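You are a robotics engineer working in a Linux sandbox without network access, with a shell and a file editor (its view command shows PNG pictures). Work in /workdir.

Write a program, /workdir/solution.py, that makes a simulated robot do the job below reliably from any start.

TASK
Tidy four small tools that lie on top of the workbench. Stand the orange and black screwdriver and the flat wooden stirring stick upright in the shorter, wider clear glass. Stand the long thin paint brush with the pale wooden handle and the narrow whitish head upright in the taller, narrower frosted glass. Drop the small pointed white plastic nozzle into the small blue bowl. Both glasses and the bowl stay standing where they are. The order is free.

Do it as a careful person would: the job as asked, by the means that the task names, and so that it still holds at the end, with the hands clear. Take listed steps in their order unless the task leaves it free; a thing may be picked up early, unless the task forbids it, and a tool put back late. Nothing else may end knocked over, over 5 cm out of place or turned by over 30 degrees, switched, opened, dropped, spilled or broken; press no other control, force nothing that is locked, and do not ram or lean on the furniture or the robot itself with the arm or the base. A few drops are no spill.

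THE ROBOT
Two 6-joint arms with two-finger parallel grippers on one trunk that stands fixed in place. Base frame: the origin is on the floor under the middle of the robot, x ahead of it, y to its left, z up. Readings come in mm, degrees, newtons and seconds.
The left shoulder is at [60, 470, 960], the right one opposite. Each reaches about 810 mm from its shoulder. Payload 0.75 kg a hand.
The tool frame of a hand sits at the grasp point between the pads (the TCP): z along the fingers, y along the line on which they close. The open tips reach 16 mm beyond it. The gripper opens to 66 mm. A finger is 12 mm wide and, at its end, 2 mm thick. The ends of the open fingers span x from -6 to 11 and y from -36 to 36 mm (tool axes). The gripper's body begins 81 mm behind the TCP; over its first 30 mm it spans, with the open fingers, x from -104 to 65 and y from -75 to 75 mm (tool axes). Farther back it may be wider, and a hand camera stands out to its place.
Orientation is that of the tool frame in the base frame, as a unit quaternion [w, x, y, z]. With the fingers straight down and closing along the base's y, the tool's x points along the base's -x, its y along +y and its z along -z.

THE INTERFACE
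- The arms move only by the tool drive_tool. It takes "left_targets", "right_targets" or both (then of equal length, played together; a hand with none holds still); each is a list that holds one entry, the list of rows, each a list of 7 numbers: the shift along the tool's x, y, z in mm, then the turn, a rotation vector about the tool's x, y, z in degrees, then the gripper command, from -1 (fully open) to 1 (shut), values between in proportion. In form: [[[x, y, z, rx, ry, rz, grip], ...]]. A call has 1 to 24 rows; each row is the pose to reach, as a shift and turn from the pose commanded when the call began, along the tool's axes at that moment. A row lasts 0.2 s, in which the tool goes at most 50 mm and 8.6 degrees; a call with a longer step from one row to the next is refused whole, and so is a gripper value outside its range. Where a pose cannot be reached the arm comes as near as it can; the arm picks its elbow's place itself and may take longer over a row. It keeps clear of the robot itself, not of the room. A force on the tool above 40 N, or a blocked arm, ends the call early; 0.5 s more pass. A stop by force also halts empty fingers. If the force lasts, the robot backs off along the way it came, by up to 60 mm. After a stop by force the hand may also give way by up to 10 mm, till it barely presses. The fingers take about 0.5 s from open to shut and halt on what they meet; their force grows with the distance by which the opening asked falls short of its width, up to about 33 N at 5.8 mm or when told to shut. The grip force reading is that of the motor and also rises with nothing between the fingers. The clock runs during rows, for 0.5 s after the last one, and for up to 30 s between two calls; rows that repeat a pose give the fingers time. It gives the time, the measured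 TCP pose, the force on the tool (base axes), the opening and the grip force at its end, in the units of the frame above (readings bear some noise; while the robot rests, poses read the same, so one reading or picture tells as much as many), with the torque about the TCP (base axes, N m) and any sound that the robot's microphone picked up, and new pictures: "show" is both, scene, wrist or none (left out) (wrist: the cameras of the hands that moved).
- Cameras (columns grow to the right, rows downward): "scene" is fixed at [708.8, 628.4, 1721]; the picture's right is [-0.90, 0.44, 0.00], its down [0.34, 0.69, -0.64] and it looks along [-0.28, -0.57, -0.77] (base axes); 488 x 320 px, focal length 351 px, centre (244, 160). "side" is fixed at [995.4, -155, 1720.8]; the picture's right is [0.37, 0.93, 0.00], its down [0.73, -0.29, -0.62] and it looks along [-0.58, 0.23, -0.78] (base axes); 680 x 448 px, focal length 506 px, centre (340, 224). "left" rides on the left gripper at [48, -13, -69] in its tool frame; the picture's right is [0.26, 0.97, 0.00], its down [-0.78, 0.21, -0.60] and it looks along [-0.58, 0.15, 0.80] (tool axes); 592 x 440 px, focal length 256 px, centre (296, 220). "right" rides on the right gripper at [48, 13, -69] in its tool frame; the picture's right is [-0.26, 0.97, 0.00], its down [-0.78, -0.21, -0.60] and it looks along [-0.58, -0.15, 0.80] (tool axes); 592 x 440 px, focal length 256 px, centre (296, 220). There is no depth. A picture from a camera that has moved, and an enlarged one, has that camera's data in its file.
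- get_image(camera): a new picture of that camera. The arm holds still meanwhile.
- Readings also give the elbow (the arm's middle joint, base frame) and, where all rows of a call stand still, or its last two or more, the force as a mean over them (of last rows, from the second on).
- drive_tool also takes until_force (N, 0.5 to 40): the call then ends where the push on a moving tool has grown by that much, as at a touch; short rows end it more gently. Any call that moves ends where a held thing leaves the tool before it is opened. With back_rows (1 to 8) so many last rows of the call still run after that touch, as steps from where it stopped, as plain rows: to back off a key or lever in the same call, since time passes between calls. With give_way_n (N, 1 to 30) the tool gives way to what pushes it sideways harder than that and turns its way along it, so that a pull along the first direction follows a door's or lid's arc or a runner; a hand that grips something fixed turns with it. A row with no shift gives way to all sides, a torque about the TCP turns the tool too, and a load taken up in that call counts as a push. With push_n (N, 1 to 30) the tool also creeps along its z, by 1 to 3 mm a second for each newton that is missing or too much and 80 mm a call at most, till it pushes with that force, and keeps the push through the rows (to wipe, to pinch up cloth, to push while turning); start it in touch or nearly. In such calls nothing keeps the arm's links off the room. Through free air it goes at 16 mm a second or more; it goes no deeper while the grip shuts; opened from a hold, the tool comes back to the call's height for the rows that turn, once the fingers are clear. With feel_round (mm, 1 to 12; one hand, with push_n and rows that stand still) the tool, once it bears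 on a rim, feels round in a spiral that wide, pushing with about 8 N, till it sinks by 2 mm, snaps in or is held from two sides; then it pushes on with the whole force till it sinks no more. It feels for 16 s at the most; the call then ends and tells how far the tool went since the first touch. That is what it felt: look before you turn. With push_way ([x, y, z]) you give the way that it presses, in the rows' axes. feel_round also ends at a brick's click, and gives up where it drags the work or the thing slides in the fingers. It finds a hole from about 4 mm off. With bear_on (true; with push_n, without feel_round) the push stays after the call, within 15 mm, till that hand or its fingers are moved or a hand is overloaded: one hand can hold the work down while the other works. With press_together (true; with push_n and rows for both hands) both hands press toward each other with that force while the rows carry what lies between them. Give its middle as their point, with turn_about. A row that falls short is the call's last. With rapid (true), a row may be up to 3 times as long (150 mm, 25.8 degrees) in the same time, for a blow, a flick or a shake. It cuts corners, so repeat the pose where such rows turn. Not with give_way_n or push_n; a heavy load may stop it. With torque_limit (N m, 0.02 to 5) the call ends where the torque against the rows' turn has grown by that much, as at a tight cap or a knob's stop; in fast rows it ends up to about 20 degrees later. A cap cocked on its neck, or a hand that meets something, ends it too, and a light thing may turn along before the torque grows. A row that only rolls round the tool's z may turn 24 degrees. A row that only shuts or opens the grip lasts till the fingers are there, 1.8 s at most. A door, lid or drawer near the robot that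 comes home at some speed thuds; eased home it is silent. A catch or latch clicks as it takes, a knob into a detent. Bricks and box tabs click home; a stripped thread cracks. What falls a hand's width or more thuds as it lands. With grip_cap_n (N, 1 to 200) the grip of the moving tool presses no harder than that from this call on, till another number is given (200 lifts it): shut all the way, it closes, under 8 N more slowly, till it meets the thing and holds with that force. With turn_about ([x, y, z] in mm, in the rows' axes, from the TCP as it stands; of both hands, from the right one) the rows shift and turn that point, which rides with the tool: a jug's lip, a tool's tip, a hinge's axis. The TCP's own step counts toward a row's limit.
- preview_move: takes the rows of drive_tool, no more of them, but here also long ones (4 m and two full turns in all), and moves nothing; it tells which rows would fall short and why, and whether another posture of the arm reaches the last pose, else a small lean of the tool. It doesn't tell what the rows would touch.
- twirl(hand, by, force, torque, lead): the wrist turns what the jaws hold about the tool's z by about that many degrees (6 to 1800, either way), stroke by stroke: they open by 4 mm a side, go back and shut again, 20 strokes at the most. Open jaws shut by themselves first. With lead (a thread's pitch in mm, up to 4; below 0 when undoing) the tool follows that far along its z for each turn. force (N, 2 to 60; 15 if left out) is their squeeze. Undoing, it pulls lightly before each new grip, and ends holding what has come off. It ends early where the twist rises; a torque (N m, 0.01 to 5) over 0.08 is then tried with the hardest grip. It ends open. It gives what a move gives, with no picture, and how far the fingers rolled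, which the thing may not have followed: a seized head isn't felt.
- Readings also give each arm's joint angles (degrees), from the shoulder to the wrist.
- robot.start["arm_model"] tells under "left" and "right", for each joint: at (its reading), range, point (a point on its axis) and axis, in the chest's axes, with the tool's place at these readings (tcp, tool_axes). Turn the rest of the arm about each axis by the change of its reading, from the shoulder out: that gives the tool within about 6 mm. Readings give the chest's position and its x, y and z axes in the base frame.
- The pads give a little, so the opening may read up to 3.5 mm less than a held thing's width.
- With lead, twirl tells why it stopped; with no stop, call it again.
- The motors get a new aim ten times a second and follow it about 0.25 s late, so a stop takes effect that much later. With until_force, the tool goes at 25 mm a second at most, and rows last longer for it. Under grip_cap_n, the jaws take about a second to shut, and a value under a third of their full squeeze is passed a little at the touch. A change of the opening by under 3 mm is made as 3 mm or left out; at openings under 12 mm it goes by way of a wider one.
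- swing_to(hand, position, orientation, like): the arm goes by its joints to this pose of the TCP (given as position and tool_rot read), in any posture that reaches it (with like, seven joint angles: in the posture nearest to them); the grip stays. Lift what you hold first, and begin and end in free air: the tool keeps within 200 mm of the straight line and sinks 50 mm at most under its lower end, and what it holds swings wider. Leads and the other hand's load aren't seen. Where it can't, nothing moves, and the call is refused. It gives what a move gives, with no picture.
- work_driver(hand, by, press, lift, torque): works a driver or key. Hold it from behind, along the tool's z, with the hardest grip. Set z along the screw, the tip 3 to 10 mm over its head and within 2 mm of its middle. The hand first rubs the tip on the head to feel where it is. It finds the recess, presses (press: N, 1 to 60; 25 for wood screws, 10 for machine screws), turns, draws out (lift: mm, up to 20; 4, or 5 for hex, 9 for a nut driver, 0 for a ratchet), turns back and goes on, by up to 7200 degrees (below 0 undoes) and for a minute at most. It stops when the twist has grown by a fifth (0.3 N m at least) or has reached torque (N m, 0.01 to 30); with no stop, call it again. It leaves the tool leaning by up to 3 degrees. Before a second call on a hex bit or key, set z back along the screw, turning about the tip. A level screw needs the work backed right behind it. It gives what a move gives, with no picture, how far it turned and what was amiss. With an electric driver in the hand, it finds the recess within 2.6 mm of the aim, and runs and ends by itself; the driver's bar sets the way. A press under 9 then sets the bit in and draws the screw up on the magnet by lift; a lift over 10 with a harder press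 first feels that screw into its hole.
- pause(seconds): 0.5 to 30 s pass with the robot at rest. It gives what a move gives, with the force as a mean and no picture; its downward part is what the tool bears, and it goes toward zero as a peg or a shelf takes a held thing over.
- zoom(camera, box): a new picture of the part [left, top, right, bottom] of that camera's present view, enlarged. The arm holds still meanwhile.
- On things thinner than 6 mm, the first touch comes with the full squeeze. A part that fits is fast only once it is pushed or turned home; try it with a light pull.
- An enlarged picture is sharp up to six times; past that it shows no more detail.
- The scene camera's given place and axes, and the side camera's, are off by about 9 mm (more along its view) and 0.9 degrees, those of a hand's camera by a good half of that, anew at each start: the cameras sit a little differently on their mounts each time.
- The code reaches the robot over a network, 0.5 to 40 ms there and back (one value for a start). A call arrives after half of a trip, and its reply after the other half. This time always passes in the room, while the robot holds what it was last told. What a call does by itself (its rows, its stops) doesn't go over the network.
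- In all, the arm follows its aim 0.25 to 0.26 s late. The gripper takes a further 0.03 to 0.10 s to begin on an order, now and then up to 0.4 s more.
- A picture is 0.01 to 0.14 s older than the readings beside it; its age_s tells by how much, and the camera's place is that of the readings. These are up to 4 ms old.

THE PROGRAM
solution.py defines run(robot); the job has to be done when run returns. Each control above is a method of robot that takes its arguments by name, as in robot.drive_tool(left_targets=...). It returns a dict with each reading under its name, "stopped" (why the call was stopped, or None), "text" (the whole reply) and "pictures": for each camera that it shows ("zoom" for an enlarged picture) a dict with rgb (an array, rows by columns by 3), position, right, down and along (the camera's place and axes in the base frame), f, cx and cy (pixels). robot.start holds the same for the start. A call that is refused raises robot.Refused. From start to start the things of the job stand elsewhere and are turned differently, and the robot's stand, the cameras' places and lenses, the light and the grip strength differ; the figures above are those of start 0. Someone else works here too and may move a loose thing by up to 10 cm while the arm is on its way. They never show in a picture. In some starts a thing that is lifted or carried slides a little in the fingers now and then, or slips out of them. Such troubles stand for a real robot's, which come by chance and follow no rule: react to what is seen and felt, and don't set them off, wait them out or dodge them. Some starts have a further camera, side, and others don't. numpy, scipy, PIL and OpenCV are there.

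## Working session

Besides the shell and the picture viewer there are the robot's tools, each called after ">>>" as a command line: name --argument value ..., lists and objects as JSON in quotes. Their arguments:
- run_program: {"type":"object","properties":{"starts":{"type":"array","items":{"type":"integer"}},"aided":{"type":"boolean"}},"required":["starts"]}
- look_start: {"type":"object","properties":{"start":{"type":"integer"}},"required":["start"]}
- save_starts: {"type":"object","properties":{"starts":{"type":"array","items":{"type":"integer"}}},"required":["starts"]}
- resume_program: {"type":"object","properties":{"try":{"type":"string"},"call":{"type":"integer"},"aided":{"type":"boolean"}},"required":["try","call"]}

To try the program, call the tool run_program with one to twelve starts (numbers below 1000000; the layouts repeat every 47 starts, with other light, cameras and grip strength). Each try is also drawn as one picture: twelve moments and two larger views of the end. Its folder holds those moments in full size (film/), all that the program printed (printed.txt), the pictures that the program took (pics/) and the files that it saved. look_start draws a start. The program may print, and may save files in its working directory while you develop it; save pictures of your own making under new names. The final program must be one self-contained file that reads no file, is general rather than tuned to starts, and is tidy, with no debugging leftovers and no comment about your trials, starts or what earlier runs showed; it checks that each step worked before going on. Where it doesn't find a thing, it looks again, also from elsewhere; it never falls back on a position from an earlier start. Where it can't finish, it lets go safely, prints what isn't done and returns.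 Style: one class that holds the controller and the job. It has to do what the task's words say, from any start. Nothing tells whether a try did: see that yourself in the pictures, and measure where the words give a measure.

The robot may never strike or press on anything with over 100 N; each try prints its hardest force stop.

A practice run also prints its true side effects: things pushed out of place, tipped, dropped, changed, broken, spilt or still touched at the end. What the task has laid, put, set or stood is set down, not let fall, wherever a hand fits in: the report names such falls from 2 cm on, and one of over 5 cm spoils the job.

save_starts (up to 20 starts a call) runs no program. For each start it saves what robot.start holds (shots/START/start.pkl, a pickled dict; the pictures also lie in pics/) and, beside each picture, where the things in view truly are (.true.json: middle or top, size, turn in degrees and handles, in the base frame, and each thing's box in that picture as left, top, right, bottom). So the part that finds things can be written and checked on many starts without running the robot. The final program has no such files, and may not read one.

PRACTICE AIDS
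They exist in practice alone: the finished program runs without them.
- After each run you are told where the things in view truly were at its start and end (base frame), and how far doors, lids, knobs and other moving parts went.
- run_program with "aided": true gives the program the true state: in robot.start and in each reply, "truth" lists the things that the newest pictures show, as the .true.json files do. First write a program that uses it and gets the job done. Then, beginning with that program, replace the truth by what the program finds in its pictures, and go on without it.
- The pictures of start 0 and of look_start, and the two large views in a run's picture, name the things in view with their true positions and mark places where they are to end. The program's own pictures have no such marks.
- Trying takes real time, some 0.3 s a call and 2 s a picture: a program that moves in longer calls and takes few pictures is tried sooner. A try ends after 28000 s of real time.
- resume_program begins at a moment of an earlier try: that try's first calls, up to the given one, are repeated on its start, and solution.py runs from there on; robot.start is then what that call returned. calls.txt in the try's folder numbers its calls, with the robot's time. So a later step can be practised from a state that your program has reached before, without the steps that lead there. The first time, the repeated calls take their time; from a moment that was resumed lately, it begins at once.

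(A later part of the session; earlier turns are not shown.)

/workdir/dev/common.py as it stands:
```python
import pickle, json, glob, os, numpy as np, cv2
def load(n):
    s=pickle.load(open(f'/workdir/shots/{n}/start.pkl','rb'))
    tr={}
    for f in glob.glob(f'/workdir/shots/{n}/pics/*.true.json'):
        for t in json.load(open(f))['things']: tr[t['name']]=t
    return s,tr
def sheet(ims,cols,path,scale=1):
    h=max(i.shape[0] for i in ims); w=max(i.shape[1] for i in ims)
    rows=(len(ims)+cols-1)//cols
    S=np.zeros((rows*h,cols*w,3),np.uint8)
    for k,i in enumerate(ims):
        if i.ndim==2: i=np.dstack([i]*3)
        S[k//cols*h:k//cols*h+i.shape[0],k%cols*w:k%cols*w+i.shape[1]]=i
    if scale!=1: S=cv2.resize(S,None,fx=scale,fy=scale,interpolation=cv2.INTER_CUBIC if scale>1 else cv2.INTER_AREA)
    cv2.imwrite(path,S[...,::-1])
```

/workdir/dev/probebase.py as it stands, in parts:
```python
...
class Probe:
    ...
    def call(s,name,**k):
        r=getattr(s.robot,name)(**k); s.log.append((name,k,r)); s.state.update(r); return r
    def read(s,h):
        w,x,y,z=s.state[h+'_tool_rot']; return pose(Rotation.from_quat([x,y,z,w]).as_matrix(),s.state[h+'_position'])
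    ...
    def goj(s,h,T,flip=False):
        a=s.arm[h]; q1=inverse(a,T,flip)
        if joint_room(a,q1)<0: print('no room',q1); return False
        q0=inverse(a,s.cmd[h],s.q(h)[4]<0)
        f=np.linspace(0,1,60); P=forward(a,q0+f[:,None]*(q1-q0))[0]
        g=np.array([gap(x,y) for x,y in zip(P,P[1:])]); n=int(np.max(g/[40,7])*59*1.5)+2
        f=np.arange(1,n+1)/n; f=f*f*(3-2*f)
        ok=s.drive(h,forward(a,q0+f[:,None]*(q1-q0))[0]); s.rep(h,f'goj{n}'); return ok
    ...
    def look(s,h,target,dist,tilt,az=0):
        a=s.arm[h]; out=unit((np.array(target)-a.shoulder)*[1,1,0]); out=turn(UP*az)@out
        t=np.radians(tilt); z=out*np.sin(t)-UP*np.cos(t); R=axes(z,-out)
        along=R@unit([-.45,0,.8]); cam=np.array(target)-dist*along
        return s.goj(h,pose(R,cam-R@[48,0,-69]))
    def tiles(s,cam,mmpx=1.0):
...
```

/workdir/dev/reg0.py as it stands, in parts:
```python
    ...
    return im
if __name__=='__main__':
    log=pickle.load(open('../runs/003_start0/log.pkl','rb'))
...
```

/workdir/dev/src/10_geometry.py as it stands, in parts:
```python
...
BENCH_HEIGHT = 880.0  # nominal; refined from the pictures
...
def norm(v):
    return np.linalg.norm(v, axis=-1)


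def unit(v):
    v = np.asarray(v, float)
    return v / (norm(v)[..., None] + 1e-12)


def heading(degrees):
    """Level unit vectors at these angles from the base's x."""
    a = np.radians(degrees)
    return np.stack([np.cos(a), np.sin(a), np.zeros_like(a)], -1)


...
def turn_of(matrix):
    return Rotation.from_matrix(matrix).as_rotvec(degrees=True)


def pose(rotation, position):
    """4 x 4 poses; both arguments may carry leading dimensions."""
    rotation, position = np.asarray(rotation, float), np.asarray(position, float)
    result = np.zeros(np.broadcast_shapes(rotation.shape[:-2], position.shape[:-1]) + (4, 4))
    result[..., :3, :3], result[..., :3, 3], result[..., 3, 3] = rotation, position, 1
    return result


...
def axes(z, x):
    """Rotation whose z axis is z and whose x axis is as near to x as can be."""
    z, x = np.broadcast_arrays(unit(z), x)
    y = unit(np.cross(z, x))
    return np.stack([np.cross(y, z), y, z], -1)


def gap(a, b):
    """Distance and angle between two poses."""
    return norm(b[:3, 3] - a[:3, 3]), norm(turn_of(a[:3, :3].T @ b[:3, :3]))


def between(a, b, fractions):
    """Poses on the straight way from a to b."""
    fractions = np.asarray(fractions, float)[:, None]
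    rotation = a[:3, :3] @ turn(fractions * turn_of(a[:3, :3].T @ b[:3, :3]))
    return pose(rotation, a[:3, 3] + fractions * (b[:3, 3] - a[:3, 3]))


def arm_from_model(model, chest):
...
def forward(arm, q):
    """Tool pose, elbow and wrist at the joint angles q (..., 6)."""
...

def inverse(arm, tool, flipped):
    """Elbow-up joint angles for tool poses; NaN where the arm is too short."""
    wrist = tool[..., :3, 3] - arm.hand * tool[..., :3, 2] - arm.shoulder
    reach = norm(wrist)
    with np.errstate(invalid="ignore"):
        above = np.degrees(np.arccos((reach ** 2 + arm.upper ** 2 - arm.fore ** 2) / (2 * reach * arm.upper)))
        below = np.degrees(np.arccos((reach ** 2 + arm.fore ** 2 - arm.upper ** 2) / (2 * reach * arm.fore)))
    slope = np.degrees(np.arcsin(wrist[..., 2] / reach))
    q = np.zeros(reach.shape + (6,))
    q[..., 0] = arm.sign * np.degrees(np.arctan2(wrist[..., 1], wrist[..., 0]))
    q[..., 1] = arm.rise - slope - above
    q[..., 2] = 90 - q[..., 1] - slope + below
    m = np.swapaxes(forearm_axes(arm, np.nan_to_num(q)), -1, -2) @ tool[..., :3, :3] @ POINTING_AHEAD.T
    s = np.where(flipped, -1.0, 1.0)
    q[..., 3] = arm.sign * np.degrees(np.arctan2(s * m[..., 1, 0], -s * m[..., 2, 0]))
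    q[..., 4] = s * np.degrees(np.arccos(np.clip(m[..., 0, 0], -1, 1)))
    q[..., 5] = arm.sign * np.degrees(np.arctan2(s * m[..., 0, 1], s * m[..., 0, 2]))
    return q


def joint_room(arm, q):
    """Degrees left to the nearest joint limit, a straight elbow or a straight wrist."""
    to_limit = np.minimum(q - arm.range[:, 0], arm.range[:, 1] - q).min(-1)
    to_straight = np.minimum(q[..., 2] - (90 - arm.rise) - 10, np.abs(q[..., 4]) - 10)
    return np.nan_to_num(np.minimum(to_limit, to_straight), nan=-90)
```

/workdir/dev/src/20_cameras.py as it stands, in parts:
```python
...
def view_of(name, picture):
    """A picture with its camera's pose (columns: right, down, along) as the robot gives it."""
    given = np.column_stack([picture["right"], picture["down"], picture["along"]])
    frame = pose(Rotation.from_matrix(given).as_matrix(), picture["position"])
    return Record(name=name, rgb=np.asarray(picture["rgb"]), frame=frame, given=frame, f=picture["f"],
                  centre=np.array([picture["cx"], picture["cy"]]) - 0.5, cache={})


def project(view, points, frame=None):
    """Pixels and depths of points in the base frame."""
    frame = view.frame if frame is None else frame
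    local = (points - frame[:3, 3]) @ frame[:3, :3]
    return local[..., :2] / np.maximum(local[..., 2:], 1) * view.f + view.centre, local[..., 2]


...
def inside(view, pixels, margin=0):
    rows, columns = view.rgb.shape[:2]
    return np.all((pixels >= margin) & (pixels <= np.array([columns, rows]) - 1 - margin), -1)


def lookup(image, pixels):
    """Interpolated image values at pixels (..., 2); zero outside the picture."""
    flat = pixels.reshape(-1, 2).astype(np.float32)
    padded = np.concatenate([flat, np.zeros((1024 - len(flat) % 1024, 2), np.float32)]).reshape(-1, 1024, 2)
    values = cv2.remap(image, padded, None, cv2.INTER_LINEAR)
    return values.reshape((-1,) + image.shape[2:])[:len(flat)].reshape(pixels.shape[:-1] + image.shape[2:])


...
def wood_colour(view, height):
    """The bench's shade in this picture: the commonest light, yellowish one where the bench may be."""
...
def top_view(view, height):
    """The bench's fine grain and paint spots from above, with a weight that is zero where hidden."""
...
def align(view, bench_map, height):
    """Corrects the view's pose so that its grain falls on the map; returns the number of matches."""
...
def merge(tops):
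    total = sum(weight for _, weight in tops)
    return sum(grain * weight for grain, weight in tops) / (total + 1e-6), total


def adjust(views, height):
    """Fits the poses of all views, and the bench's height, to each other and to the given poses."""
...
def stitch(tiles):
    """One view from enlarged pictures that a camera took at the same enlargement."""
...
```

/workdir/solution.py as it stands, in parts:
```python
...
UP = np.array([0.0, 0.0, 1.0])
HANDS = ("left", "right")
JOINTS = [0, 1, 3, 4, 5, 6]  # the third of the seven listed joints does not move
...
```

View /workdir/dev/a.png

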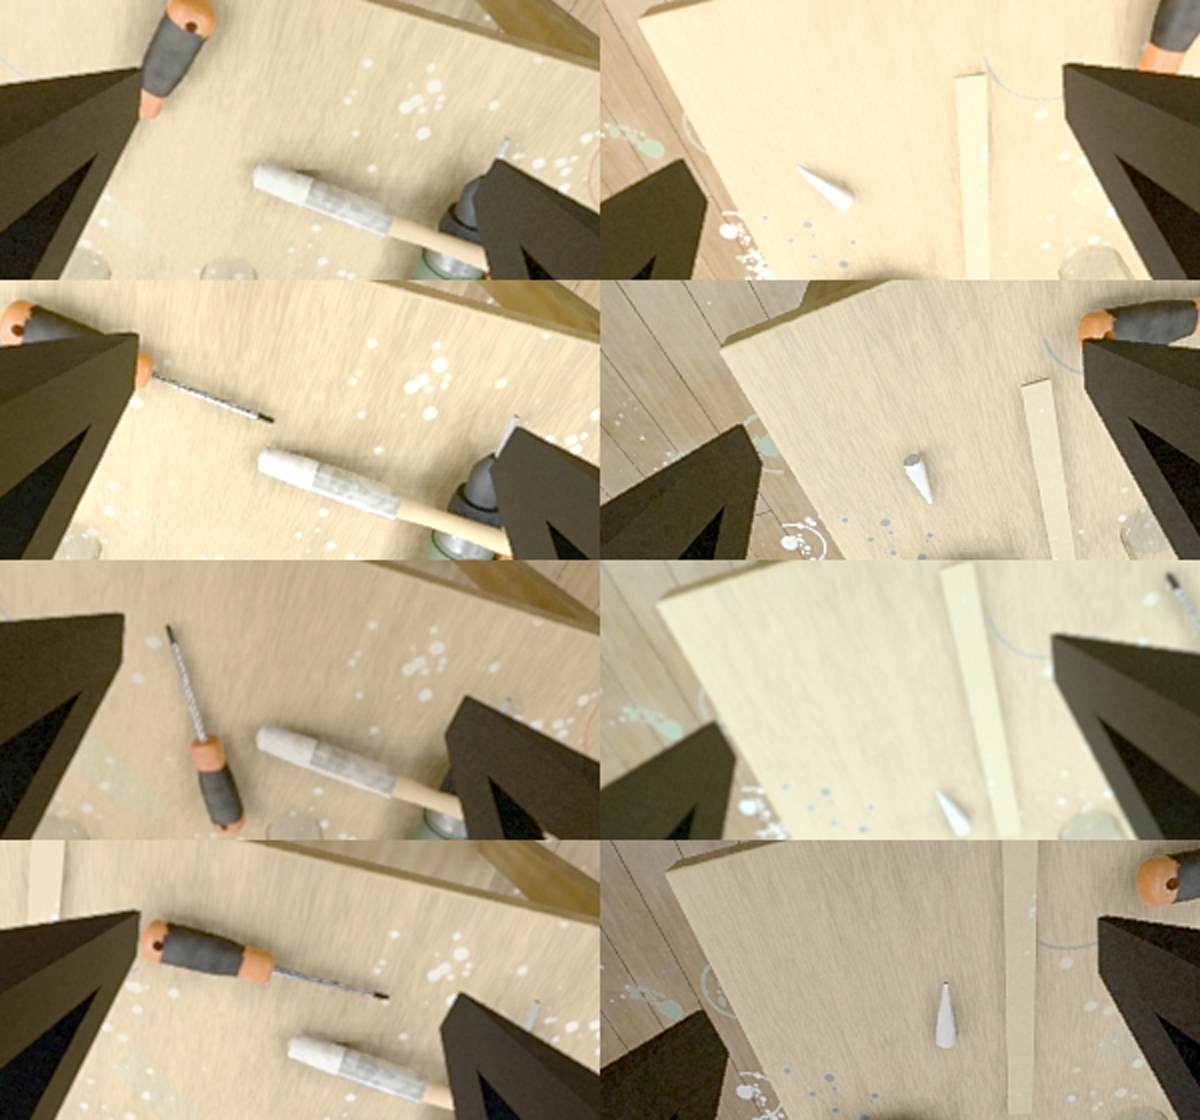

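```bash
cd /workdir/dev; cat > probe4.py <<'E'
def run(robot):
    s=Probe(robot); s.rep=lambda *a:None
    import builtins; pr=print
    globals()['print']=lambda *a:None
    tr={t['name']:np.array(t['centre']) for t in robot.start['truth']}
    for c in('scene','side'): s.tiles(c)
    def zoom_at(cam,X,half,pic):
        v=view_of(cam,pic); u,d=project(v,np.array(X,float)); h=half*v.f/d
        H,W=v.rgb.shape[:2]
        if inside(v,u): s.call('zoom',camera=cam,box=[max(u[0]-h,0),max(u[1]-h,0),min(u[0]+h,W),min(u[1]+h,H)])
    names=['sash brush','cross screwdriver','stirring stick','cartridge nozzle','drinking glass','frosted glass','small bowl']
    half=dict(zip(names,[150,120,150,50,85,85,85]))
    def shot(h,ns):
        r=s.call('get_image',camera=h)
        for n in ns: zoom_at(h,tr[n],half[n]+15,r['pictures'][h])
    s.look('right',[480,-150,880],400,5); shot('right',['cartridge nozzle','small bowl','stirring stick'])
    s.look('left',[480,300,880],400,0); shot('left',['sash brush','frosted glass'])
    s.look('left',[500,50,880],400,10); shot('left',['drinking glass','frosted glass','cross screwdriver'])
    s.look('left',[600,100,930],400,40); shot('left',['drinking glass','frosted glass'])
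    s.look('left',[480,300,880],400,0)
    s.look('right',[500,60,880],400,10); shot('right',['drinking glass','cross screwdriver','sash brush'])
    s.look('right',[640,-190,900],380,45); shot('right',['small bowl'])
    s.look('right',[480,-150,880],400,5)
    for c in('scene','side'):
        for n in names: zoom_at(c,tr[n],half[n]+15,robot.start['pictures'][c])
    # gripper silhouettes against the bench, seen from the side camera
    cam=robot.start['pictures']['side']['position']; P=np.array([560,120,1130.])
    w=unit(P-cam); z=unit(np.cross(w,[1,0.45,0])); z=z if z[1]<0 else -z
    z=unit(z+np.array([.6,0,0])); z=unit(z-w*(z@w))
    for x,g in((w,-1),(w,.27),(np.cross(w,z),-1),(np.cross(z,w),-1)):
        s.grip['left']=g
        if s.goj('left',pose(axes(z,x),P+z*60)) is False: pr('unreach'); continue
        s.call('get_image',camera='left'); s.log[-1]=('gshot',)+s.log[-1][1:]
        zoom_at('side',P-z*60,190,robot.start['pictures']['side']); s.log[-1]=('gzoom',)+s.log[-1][1:]
    pickle.dump(s.log,open('log.pkl','wb'))
E
cat src/10_geometry.py src/20_cameras.py probebase.py probe4.py > ../solution.py
```

```text
(no output)
```

>>> run_program --starts '[0]' --aided true

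```text
start 0: the program ran to its end; ended at 41 s after 65 calls; force stops 0; side effects: none; picture: runs/007_start0/film.png
truly, at the start (base frame, mm): sash brush middle [459.0, 310.0, 922.0], turned -178.0 degrees; frosted glass middle [596.0, 179.0, 938.0], turned -77.0 degrees; cross screwdriver middle [423.0, 73.0, 895.0], turned -17.0 degrees; drinking glass middle [626.0, 32.0, 929.0], turned 174.0 degrees; stirring stick middle [533.0, -71.0, 882.0], turned 175.0 degrees; cartridge nozzle middle [464.0, -194.0, 887.0], turned -143.0 degrees; small bowl middle [643.0, -196.0, 902.0], turned 175.0 degrees; cordless driver bit middle [420.0, 362.0, 908.0], turned to -0.5 degrees (shut 0.0, open 360.0); cordless driver direction switch middle [546.0, 348.0, 907.0], slid to 0.0 (shut 0.0, open 14.0)
truly, at the end (base frame, mm): sash brush middle [459.0, 310.0, 922.0], turned -178.0 degrees; frosted glass middle [596.0, 179.0, 938.0], turned -77.0 degrees; cross screwdriver middle [423.0, 73.0, 895.0], turned -17.0 degrees; drinking glass middle [626.0, 32.0, 929.0], turned 174.0 degrees; stirring stick middle [533.0, -71.0, 882.0], turned 175.0 degrees; cartridge nozzle middle [464.0, -194.0, 887.0], turned -143.0 degrees; small bowl middle [643.0, -196.0, 902.0], turned 175.0 degrees; cordless driver direction switch middle [546.0, 348.0, 907.0], slid to 0.0 (shut 0.0, open 14.0); painted skirting piece middle [850.0, 100.0, 891.0], turned 176.0 degrees; cordless driver bit middle [420.0, 362.0, 908.0], turned to -0.5 degrees (shut 0.0, open 360.0); filler spreader middle [850.0, 240.0, 888.0], turned -175.0 degrees; cordless driver middle [509.0, 435.0, 909.0], turned -170.0 degrees; cordless driver trigger middle [497.0, 426.0, 909.0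], slid to -0.0 (shut 0.0, open 8.0); heat gun switch middle [877.0, 343.0, 910.0], slid to 0.0 (shut 0.0, open 14.0); heat gun middle [827.0, 437.0, 910.0], turned 175.0 degrees
truly, parts that move: cordless driver bit turns from 0 (shut) to 360 (open) degrees: -0.5 at the start, -0.5 to -0.5 on the way, -0.5 at the end; cordless driver direction switch slides from 0 (shut) to 14 (open) mm: 0 at the start, 0 to 0 on the way, 0 at the end; cordless driver trigger slides from 0 (shut) to 8 (open) mm: -0 at the start, -0 to -0 on the way, -0 at the end; battery pack A latch turns from 0 (shut) to 60 (open) degrees: 0 at the start, 0 to 0 on the way, 0 at the end; heat gun switch slides from 0 (shut) to 14 (open) mm: 0 at the start, 0 to 0 on the way, 0 at the end
```

```bash
cd /workdir/dev; cat > t_meas.py <<'E'
import sys,time
for f in ('10_geometry','20_cameras'): exec(open(f'src/{f}.py').read())
from common import *
np.set_printoptions(precision=1,suppress=True,linewidth=220)
log=pickle.load(open(f'../runs/007_start0/log.pkl','rb'))
fixed={};hand=[];st={};zooms=[];gs=[]
for i,(n,k,r) in enumerate(log):
    st.update(r)
    if n=='zoom' and i<=10: fixed.setdefault(k['camera'],[]).append(view_of(k['camera'],r['pictures']['zoom']))
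    elif n in('zoom','gzoom'):
        v=view_of(k['camera'],r['pictures']['zoom']); v.parent=hand[-1] if v.name in HANDS else None; v.hand=hand[-1]; (zooms if n=='zoom' else gs).append(v)
    if n in('get_image','gshot'):
        v=view_of(k['camera'],r['pictures'][k['camera']]); v.q=np.array(st[v.name+'_joint angles'])[JOINTS]; hand.append(v)
        w,x,y,z=st[v.name+'_tool_rot']; v.tool=pose(Rotation.from_quat([x,y,z,w]).as_matrix(),st[v.name+'_position'])
fixed={k:stitch(t) for k,t in fixed.items()}
H=880.
for v in [*fixed.values()]+hand: v.wood=wood_colour(v,H)
done=[fixed['side']]; tops=[top_view(done[0],H)]
for v in [fixed['scene']]+hand[:6]:
    n=align(v,merge(tops),H)
    if n: tops.append(top_view(v,H)); done.append(v)
H=adjust(done,H); print(H)
M=merge([top_view(v,H) for v in done])
for v in hand[6:]: print(align(v,M,H))
for v in hand:
    D=np.linalg.inv(v.tool)@v.frame@np.linalg.inv(v.given)@v.tool
    print(v.name,v.q,turn_of(D[:3,:3]),D[:3,3],'g',v.tool[2,:3])
for v in zooms+gs: v.frame=(v.parent or fixed[v.name]).frame
pickle.dump((fixed,hand,zooms,gs,H),open('meas.pkl','wb'))
print([(i,v.name) for i,v in enumerate(zooms)],len(gs))
sheet([v.rgb for v in gs],2,'a.png')
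sheet([zooms[i].rgb[:,76:516] for i in (0,1,3,5,6,8,9,13)],4,'b.png')
E
python3 t_meas.py; cat ../runs/007_start0/printed.txt
```

```text
881.7248140813358
158
154
161
152
right [ 37.1  -0.9  75.5   0.5 101.2   0.1] [ 1.  -1.6 -2.3] [-3.6  6.7  7.5] g [-0.1  0.  -1. ]
left [ 21.4  -6.6  79.1   0.6 108.4  -0.2] [-2.6  0.1 -0.9] [-2.  -1.7  1.4] g [ 0. -0. -1.]
left [43.2  4.8 70.9  0.4 94.5 -0.4] [-2.6  0.2 -0.3] [-1.7 -2.2  2.1] g [-0.2 -0.  -1. ]
left [ 34.4 -21.9 123.4   1.   39.4  -0.8] [-1.   0.2  2.1] [-1.7 -5.5  2.8] g [-0.6 -0.  -0.8]
right [ 50.   25.2  40.6   0.3 104.2   0. ] [ 1.  -1.4 -2.2] [-5.3  8.7  8. ] g [-0.2  0.  -1. ]
right [ 25.5 -20.  136.5   2.1  19.2  -1.9] [-0.4 -1.6 -4.3] [-4.1  8.9  2.6] g [-0.7  0.  -0.7]
left [33.6 31.1 52.1  6.6 48.7 -3. ] [-1.1  0.5  1.6] [-1.2 -9.6  3.7] g [-0.7 -0.1 -0.7]
left [33.7 31.1 51.8  6.2 48.7 -2.9] [-1.   0.4  1.5] [-0.9 -9.2  4.9] g [-0.7 -0.1 -0.7]
left [33.7 31.4 51.7  6.6 48.3 86.6] [ 0.1 -1.1  1.6] [ 5.4 -5.8  3.9] g [ 0.1 -0.8 -0.7]
left [ 33.8  31.5  51.6   6.2  48.4 -92.6] [0.5 1.6 1.6] [-5.1 -3.5  4.1] g [-0.1  0.7 -0.7]
[(0, 'right'), (1, 'right'), (2, 'right'), (3, 'left'), (4, 'left'), (5, 'left'), (6, 'left'), (7, 'left'), (8, 'left'), (9, 'left'), (10, 'right'), (11, 'right'), (12, 'right'), (13, 'right'), (14, 'scene'), (15, 'scene'), (16, 'scene'), (17, 'scene'), (18, 'scene'), (19, 'scene'), (20, 'scene'), (21, 'side'), (22, 'side'), (23, 'side'), (24, 'side'), (25, 'side'), (26, 'side'), (27, 'side')] 4
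```

View /workdir/dev/b.png

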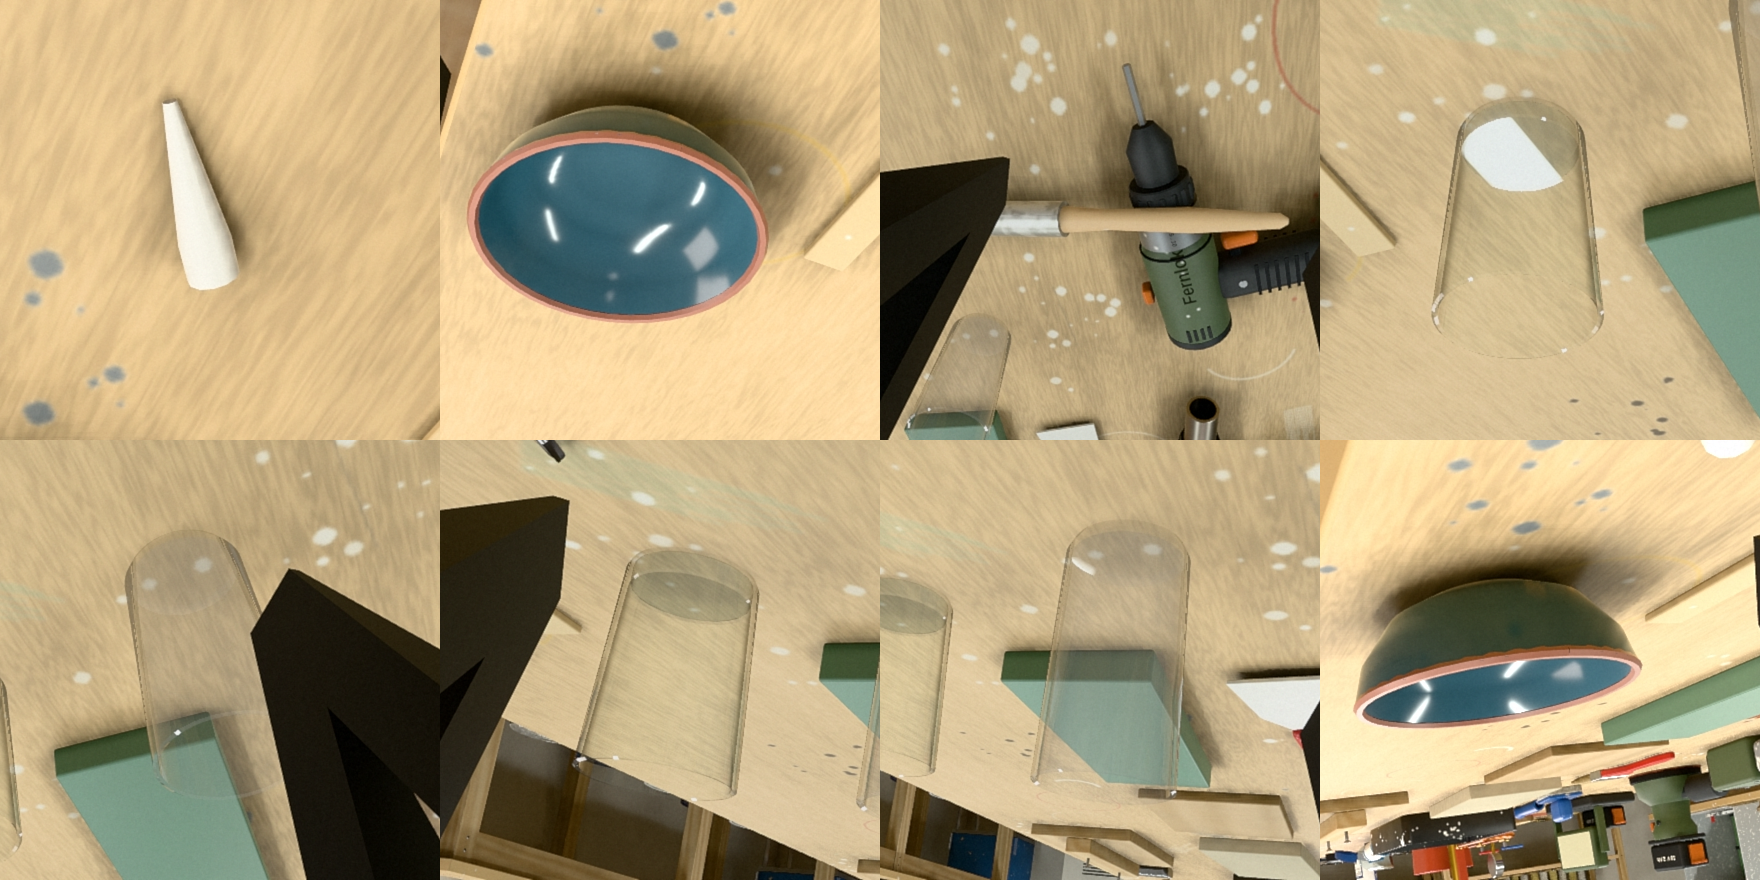

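View /workdir/dev/a.png

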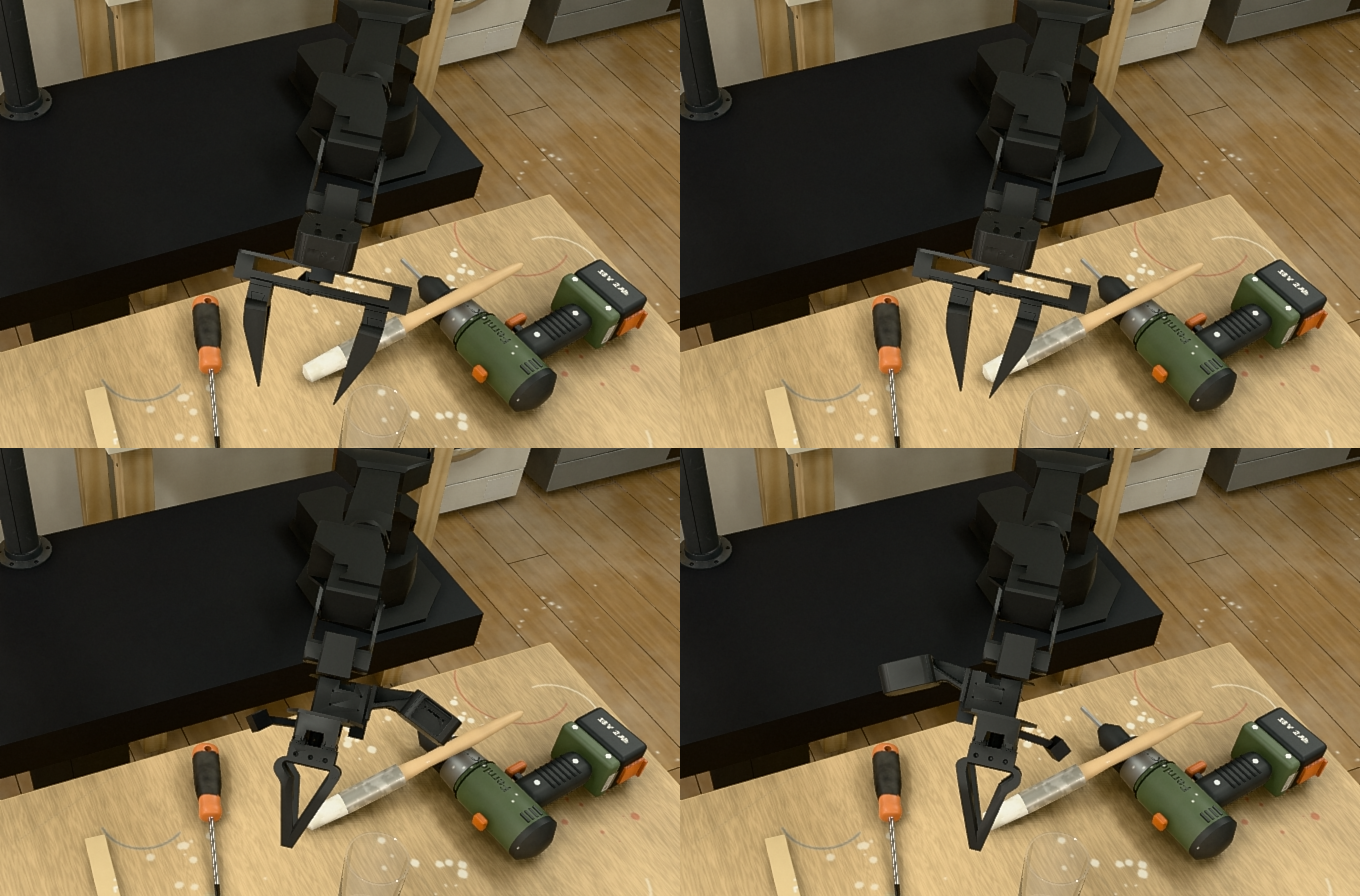

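```bash
cd /workdir/dev; cat > t_meas2.py <<'E'
for f in ('10_geometry','20_cameras'): exec(open(f'src/{f}.py').read())
from common import *
fixed,hand,zooms,gs,H=pickle.load(open('meas.pkl','rb'))
def rect(v,o,a,b,ra,rb,k=3,gam=1,grid=20):
    A=np.arange(ra[0],ra[1],1/k);B=np.arange(rb[0],rb[1],1/k)
    P=o+A[None,:,None]*a+B[:,None,None]*b
    im=lookup(v.rgb,project(v,P)[0]); im=np.ascontiguousarray((255*(im/255.)**gam).astype(np.uint8))
    for x in range(int(np.ceil(ra[0]/grid)*grid),ra[1],grid):
        cv2.putText(im,str(x),(int((x-ra[0])*k)-8,10),0,.35,(255,0,0),1)
        for y in range(int(np.ceil(rb[0]/grid)*grid),rb[1],grid): cv2.circle(im,(int((x-ra[0])*k),int((y-rb[0])*k)),1,(255,0,0),-1)
    for y in range(int(np.ceil(rb[0]/grid)*grid),rb[1],grid): cv2.putText(im,str(y),(0,int((y-rb[0])*k)+4),0,.35,(255,0,0),1)
    return im
if __name__=='__main__':
  ims=[]
  for i,v in enumerate(gs[:3]):
    h=v.hand; T=h.frame@np.linalg.inv(h.given)@h.tool
    ims.append(rect(v,T[:3,3],T[:3,1 if i<2 else 0],T[:3,2],(-120,100),(-230,30),2.5,.5))
  sheet(ims,3,'a.png')
  # rods: find the axis by hand-free triangulation from the true centres, in the map frame
  off=np.array([0,0,H-880])
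  ims=[]
  for zi,c,yaw,pitch,L in((22,[423,73,895],-17,0,125),(15,[423,73,895],-17,0,125),(21,[459,310,922],92,15,165),(14,[459,310,922],92,15,165),(24,[464,-194,887],-143,0,45)):
    v=zooms[zi]; d=heading(yaw)*np.cos(np.radians(pitch))+UP*np.sin(np.radians(pitch)); c=np.array(c)+off
    b=unit(np.cross(d,c-v.frame[:3,3])); ims.append(rect(v,c,d,b,(-L,L),(-28,28),4,1,10))
  sheet(ims,1,'b.png')
  ims=[]
  for zi,c in((8,[626,32,880]),(25,[626,32,880]),(9,[596,179,880]),(26,[596,179,880])):
    v=zooms[zi]; c=np.array(c)+off; a=unit(np.cross(UP,c-v.frame[:3,3])); ims.append(rect(v,c,a,-UP,(-50,50),(-140,30),4,1,10))
  sheet(ims,4,'c.png')
E
python3 t_meas2.py
```

```text
(no output)
```

View /workdir/dev/a.png

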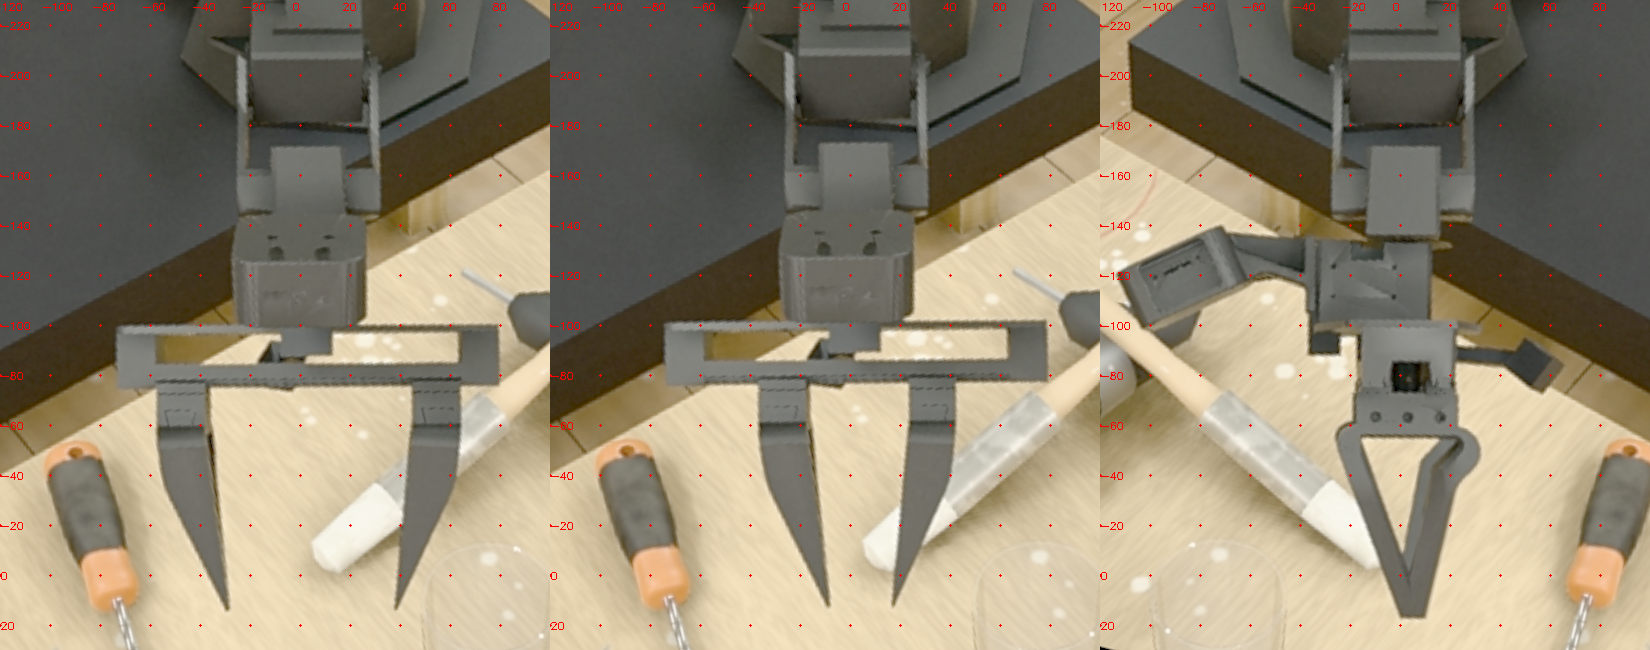

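View /workdir/dev/b.png

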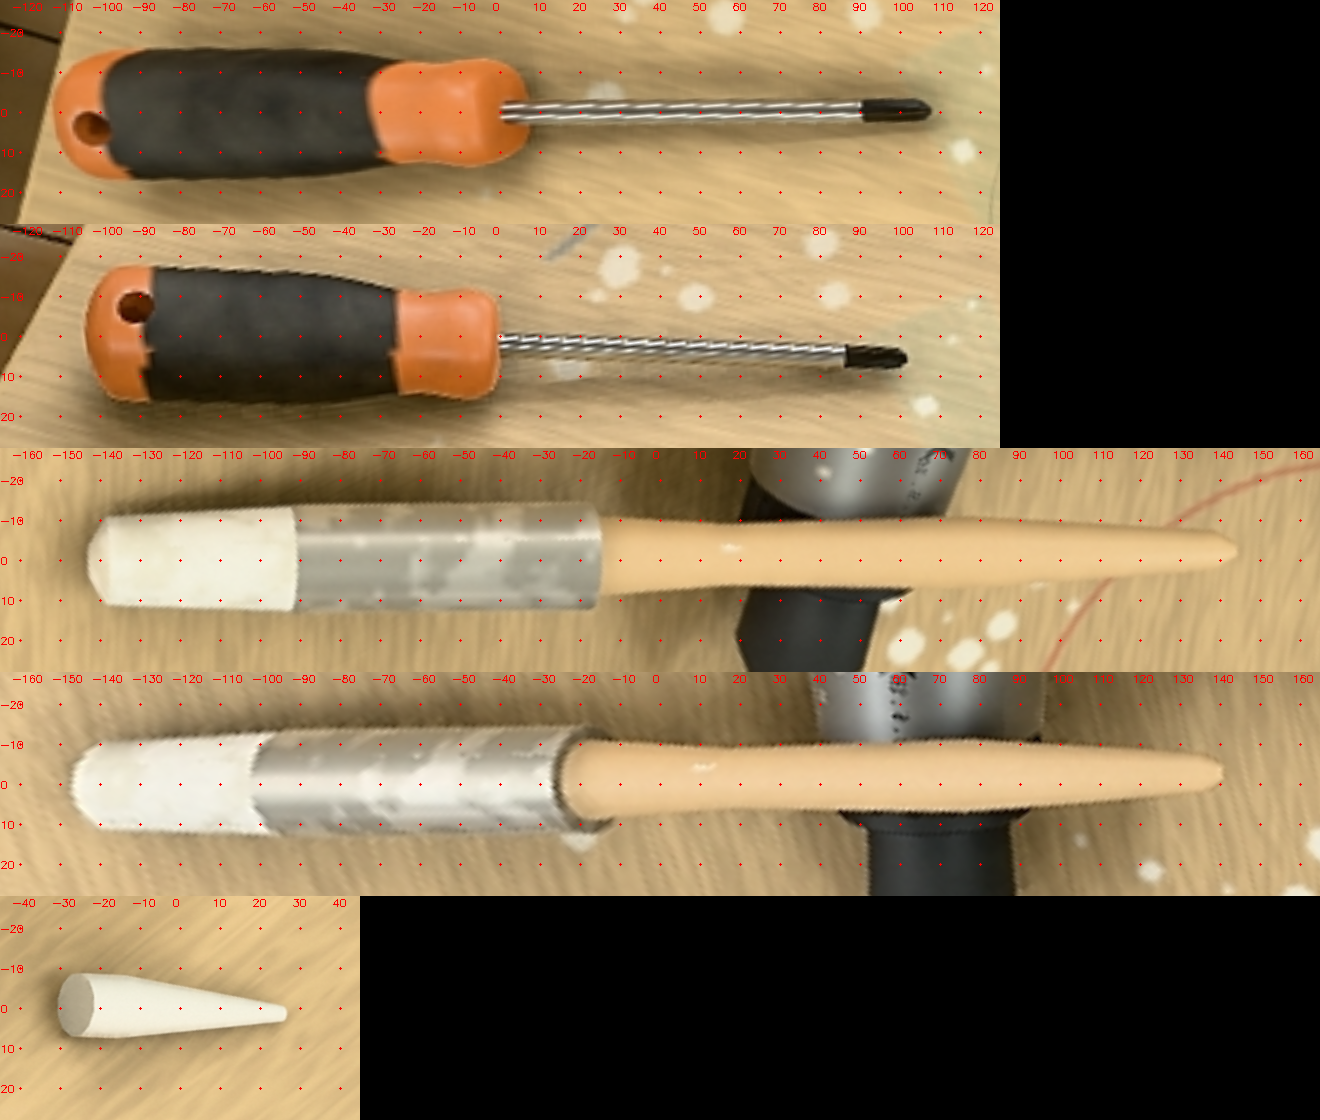

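View /workdir/dev/c.png

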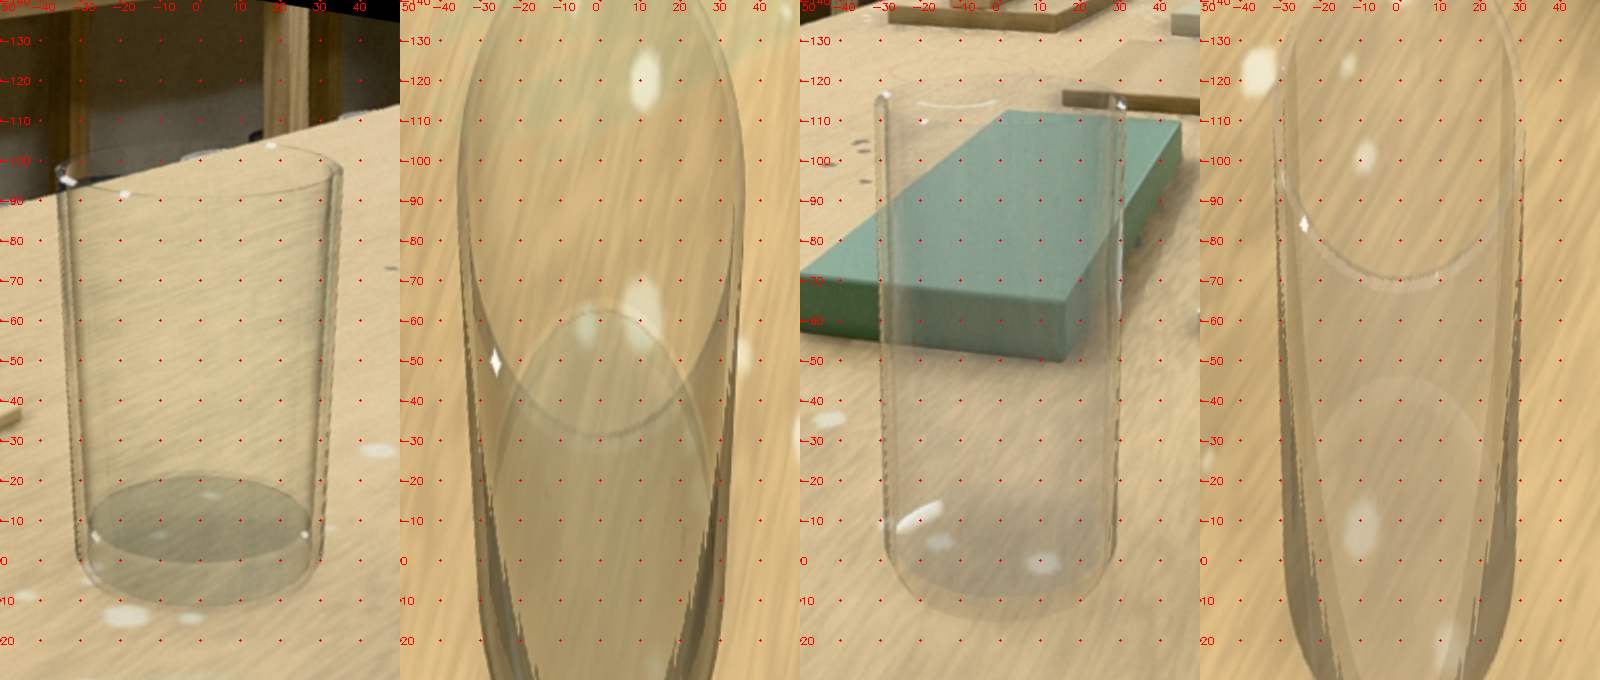

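```bash
cd /workdir/dev
python3 - <<'E'
s=open('src/10_geometry.py').read()
s=s.replace('''def inverse(arm, tool, flipped):
    """Elbow-up joint angles for tool poses; NaN where the arm is too short."""''','''def inverse(arm, tool):
    """Joint angles (elbow up, wrist bent forward) for tool poses; NaN where the arm is too short."""''')
s=s.replace('''    s = np.where(flipped, -1.0, 1.0)
''','').replace("s * m[..., 1, 0], -s * m[..., 2, 0]","m[..., 1, 0], -m[..., 2, 0]").replace("s * np.degrees(np.arccos","np.degrees(np.arccos").replace("s * m[..., 0, 1], s * m[..., 0, 2]","m[..., 0, 1], m[..., 0, 2]").replace("np.abs(q[..., 4]) - 10","q[..., 4] - 10")
s+='''

def friction_lead(arm, q, way):
    """How far (degrees) a command must run ahead of each joint that last moved the given way."""
    load = np.clip(norm((forward(arm, q)[2] - arm.shoulder)[..., :2]) - 330, -50, 280)[..., None]
    band = np.array([0.15, 0.7, 0.4, 0.15, 0.3, 0.15]) + load * np.array([0, 0.0025, 0, 0, 0, 0])
    sag = np.array([0, 0.2, 0, 0, 0.2, 0]) + load * np.array([0, 0.006, 0, 0, 0, 0])
    return way * band - sag


def eased(waypoints, arm, speed):
    """Rows of joint angles through the waypoints, starting and ending gently."""
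    dense = np.concatenate([np.linspace(a, b, 12, endpoint=False) for a, b in zip(waypoints, waypoints[1:])]
                           + [waypoints[-1:]])
    tools = forward(arm, dense)[0]
    turns = norm(turn_of(np.swapaxes(tools[:-1, :3, :3], 1, 2) @ tools[1:, :3, :3]))
    steps = np.max([norm(np.diff(tools[:, :3, 3], axis=0)) / speed, turns * 5.5 / speed,
                    np.abs(np.diff(dense, axis=0)).max(1) * 4 / speed], 0)
    covered = np.concatenate([[0], np.cumsum(steps + 1e-6)])
    pace = np.ones(int(covered[-1]) + 1 + 2 * (covered[-1] > 1))
    pace[[0, -1]] = 0.4
    marks = np.cumsum(pace) / pace.sum() * covered[-1]
    return np.stack([np.interp(marks, covered, column) for column in dense.T], -1)
'''
open('src/10_geometry.py','w').write(s)
E
cat > src/50_control.py <<'E'


# ---------------------------------------------------------------- the controller and the job

class Tidier:
    def __init__(self, robot):
        self.robot = robot
        self.state = dict(robot.start)
        self.random = np.random.default_rng(0)
        self.arms, self.cameras = {}, {}
        for name, picture in robot.start["pictures"].items():
            self.cameras[name] = view_of(name, picture)
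        for hand in HANDS:
            arm = self.arms[hand] = arm_from_model(self.state["arm_model"][hand], np.array(self.state["chest position"]))
            arm.command, arm.aim = self.tool(hand), self.joints(hand)
            arm.way, arm.trim, arm.opening = np.zeros(6), np.zeros(6), FULL_OPENING
            arm.mount = np.linalg.inv(arm.command) @ self.cameras[hand].given  # the camera in the tool frame
            arm.error = np.eye(4)  # true tool pose = read tool pose @ error
        self.fixed = [name for name in self.cameras if name not in HANDS]
        self.height = BENCH_HEIGHT
        self.map = None

    # ------------------------------------------------------------ moving

    def tool(self, hand):
        """The tool pose as the motors read it."""
        w, x, y, z = self.state[hand + "_tool_rot"]
        return pose(Rotation.from_quat([x, y, z, w]).as_matrix(), self.state[hand + "_position"])

    def joints(self, hand):
        return np.array(self.state[hand + "_joint angles"])[JOINTS]

    def drive(self, hand, poses, **options):
        """Commands these poses, one a row; False if the robot stopped early."""
        arm, rows = self.arms[hand], []
        for target in poses:
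            last = rows[-1] if rows else arm.command
            count = int(np.max(np.array(gap(last, target)) / [48, 8.2])) + 1
            rows.extend(between(last, target, np.arange(1, count + 1) / count))
        grip = 1 - 2 * arm.opening / FULL_OPENING
        for part in np.array_split(np.array(rows), -(-len(rows) // 24)):
            steps = np.linalg.inv(arm.command) @ part
            table = np.column_stack([steps[:, :3, 3], turn_of(steps[:, :3, :3]), np.full(len(part), grip)])
            self.state.update(self.robot.drive_tool(**{hand + "_targets": [table.tolist()]}, **options))
            if self.state["stopped"]:
                print(f"{hand} hand stopped: {self.state['stopped']}")
                arm.command, arm.aim, arm.trim = self.tool(hand), self.joints(hand), np.zeros(6)
                return False
            arm.command = part[-1]
        return True

    def follow(self, hand, waypoints, speed=35):
        """Moves through joint waypoints, leading each joint by its friction."""
        arm, commands = self.arms[hand], []
        for q in eased(np.array([arm.aim, *waypoints]), arm, speed):
            arm.way = np.where(np.abs(q - arm.aim) > 0.08, np.sign(q - arm.aim), arm.way)
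            arm.aim = q
            commands.append(q + arm.trim + friction_lead(arm, q, arm.way))
        return self.drive(hand, forward(arm, np.array(commands))[0])

    def settle(self, hand, tolerance=2.0):
        """Trims the command in free air until the readings show the pose aimed at."""
        arm = self.arms[hand]
        for _ in range(5):
            distance, angle = gap(self.tool(hand), forward(arm, arm.aim)[0])
            print('   settle', hand, round(distance, 1), round(angle, 1), (arm.aim - self.joints(hand)).round(1), arm.way, arm.trim.round(1))  # DEV
            if distance < tolerance and angle < tolerance / 2:
                return
            miss = np.clip(arm.aim - self.joints(hand), -2, 2)
            miss[np.abs(miss) < 0.12] = 0
            turning = miss * arm.way < 0
            arm.trim = np.clip(arm.trim + np.where(turning, 0.5, 0.9) * miss, -3, 3)
            arm.way = np.where(miss != 0, np.sign(miss), arm.way)
            if not self.drive(hand, [forward(arm, arm.aim + arm.trim + friction_lead(arm, arm.aim, arm.way))[0]]):
                return

    # ------------------------------------------------------------ looking

    def enlarged(self, whole, points, pixel_size=1.0):
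        """A view of these points at about pixel_size mm a pixel, stitched from enlarged pictures."""
        pixels, depth = project(whole, points)
        size = np.array(whole.rgb.shape[1::-1])
        low, high = np.maximum(pixels.min(0), 0), np.minimum(pixels.max(0), size)
        if depth.min() < 20 or np.any(high - low < 4):
            return None
        times = int(np.clip(round(depth.mean() / whole.f / pixel_size), 1, 6))
        if times == 1 and whole.name in HANDS:
            return whole
        tile = size / times
        count = np.ceil((high - low) / tile - 0.05).clip(1).astype(int)
        span = count * np.floor(tile)
        first = np.round(np.clip((low + high - span) / 2, 0, size - span))
        tiles = []
        for index in np.ndindex(*count):
            corner = np.minimum(first + index * np.floor(tile), np.floor(size - tile))
            reply = self.robot.zoom(camera=whole.name, box=[*corner.tolist(), *(corner + tile).tolist()])
            tiles.append(view_of(whole.name, reply["pictures"]["zoom"]))
        view = stitch(tiles)
        view.frame, view.given = whole.frame, whole.given
        view.wood = wood_colour(view, self.height)
        return view

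    def hand_view(self, hand):
        """A new picture from a hand's camera, posed by what is known of that arm's error."""
        arm = self.arms[hand]
        view = view_of(hand, self.robot.get_image(camera=hand)["pictures"][hand])
        view.tool = self.tool(hand)
        view.frame = view.tool @ arm.error @ arm.mount
        view.wood = wood_colour(view, self.height)
        return view
E
cat > probe5.py <<'E'

FULL_OPENING=66.0
import pickle
def run(robot):
    s=Tidier(robot); out=dict(truth=robot.start.get('truth'),start=robot.start,views=[])
    area=np.array([[x,y,z] for x in(220,800) for y in(-320,520) for z in(880,980)],float)
    def look(h,target,dist,tilt):
        a=s.arms[h]; o=unit((np.array(target)-a.shoulder)*[1,1,0])
        t=np.radians(tilt); R=axes(o*np.sin(t)-UP*np.cos(t),-o)
        cam=np.array(target)-dist*R@unit([-.45,0,.8]); q=inverse(a,pose(R,cam-R@[48,0,-69]))
        a.trim*=0
        s.follow(h,[q],45); s.settle(h); v=s.hand_view(h); v.q=q; out['views'].append(v); return v
    def fixed():
        for c in s.fixed: out['views'].append(s.enlarged(s.cameras[c],area))
    look('right',[480,-200,880],400,3); look('left',[480,330,880],400,0)
    fixed()
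    look('left',[520,60,880],400,10); look('left',[560,260,880],400,10); look('left',[480,330,880],400,0)
    look('right',[520,60,880],400,10); look('right',[560,-120,880],400,10)
    pickle.dump(out,open('survey.pkl','wb'))
E
cat src/10_geometry.py src/20_cameras.py src/50_control.py probe5.py > ../solution.py
```

```text
(no output)
```

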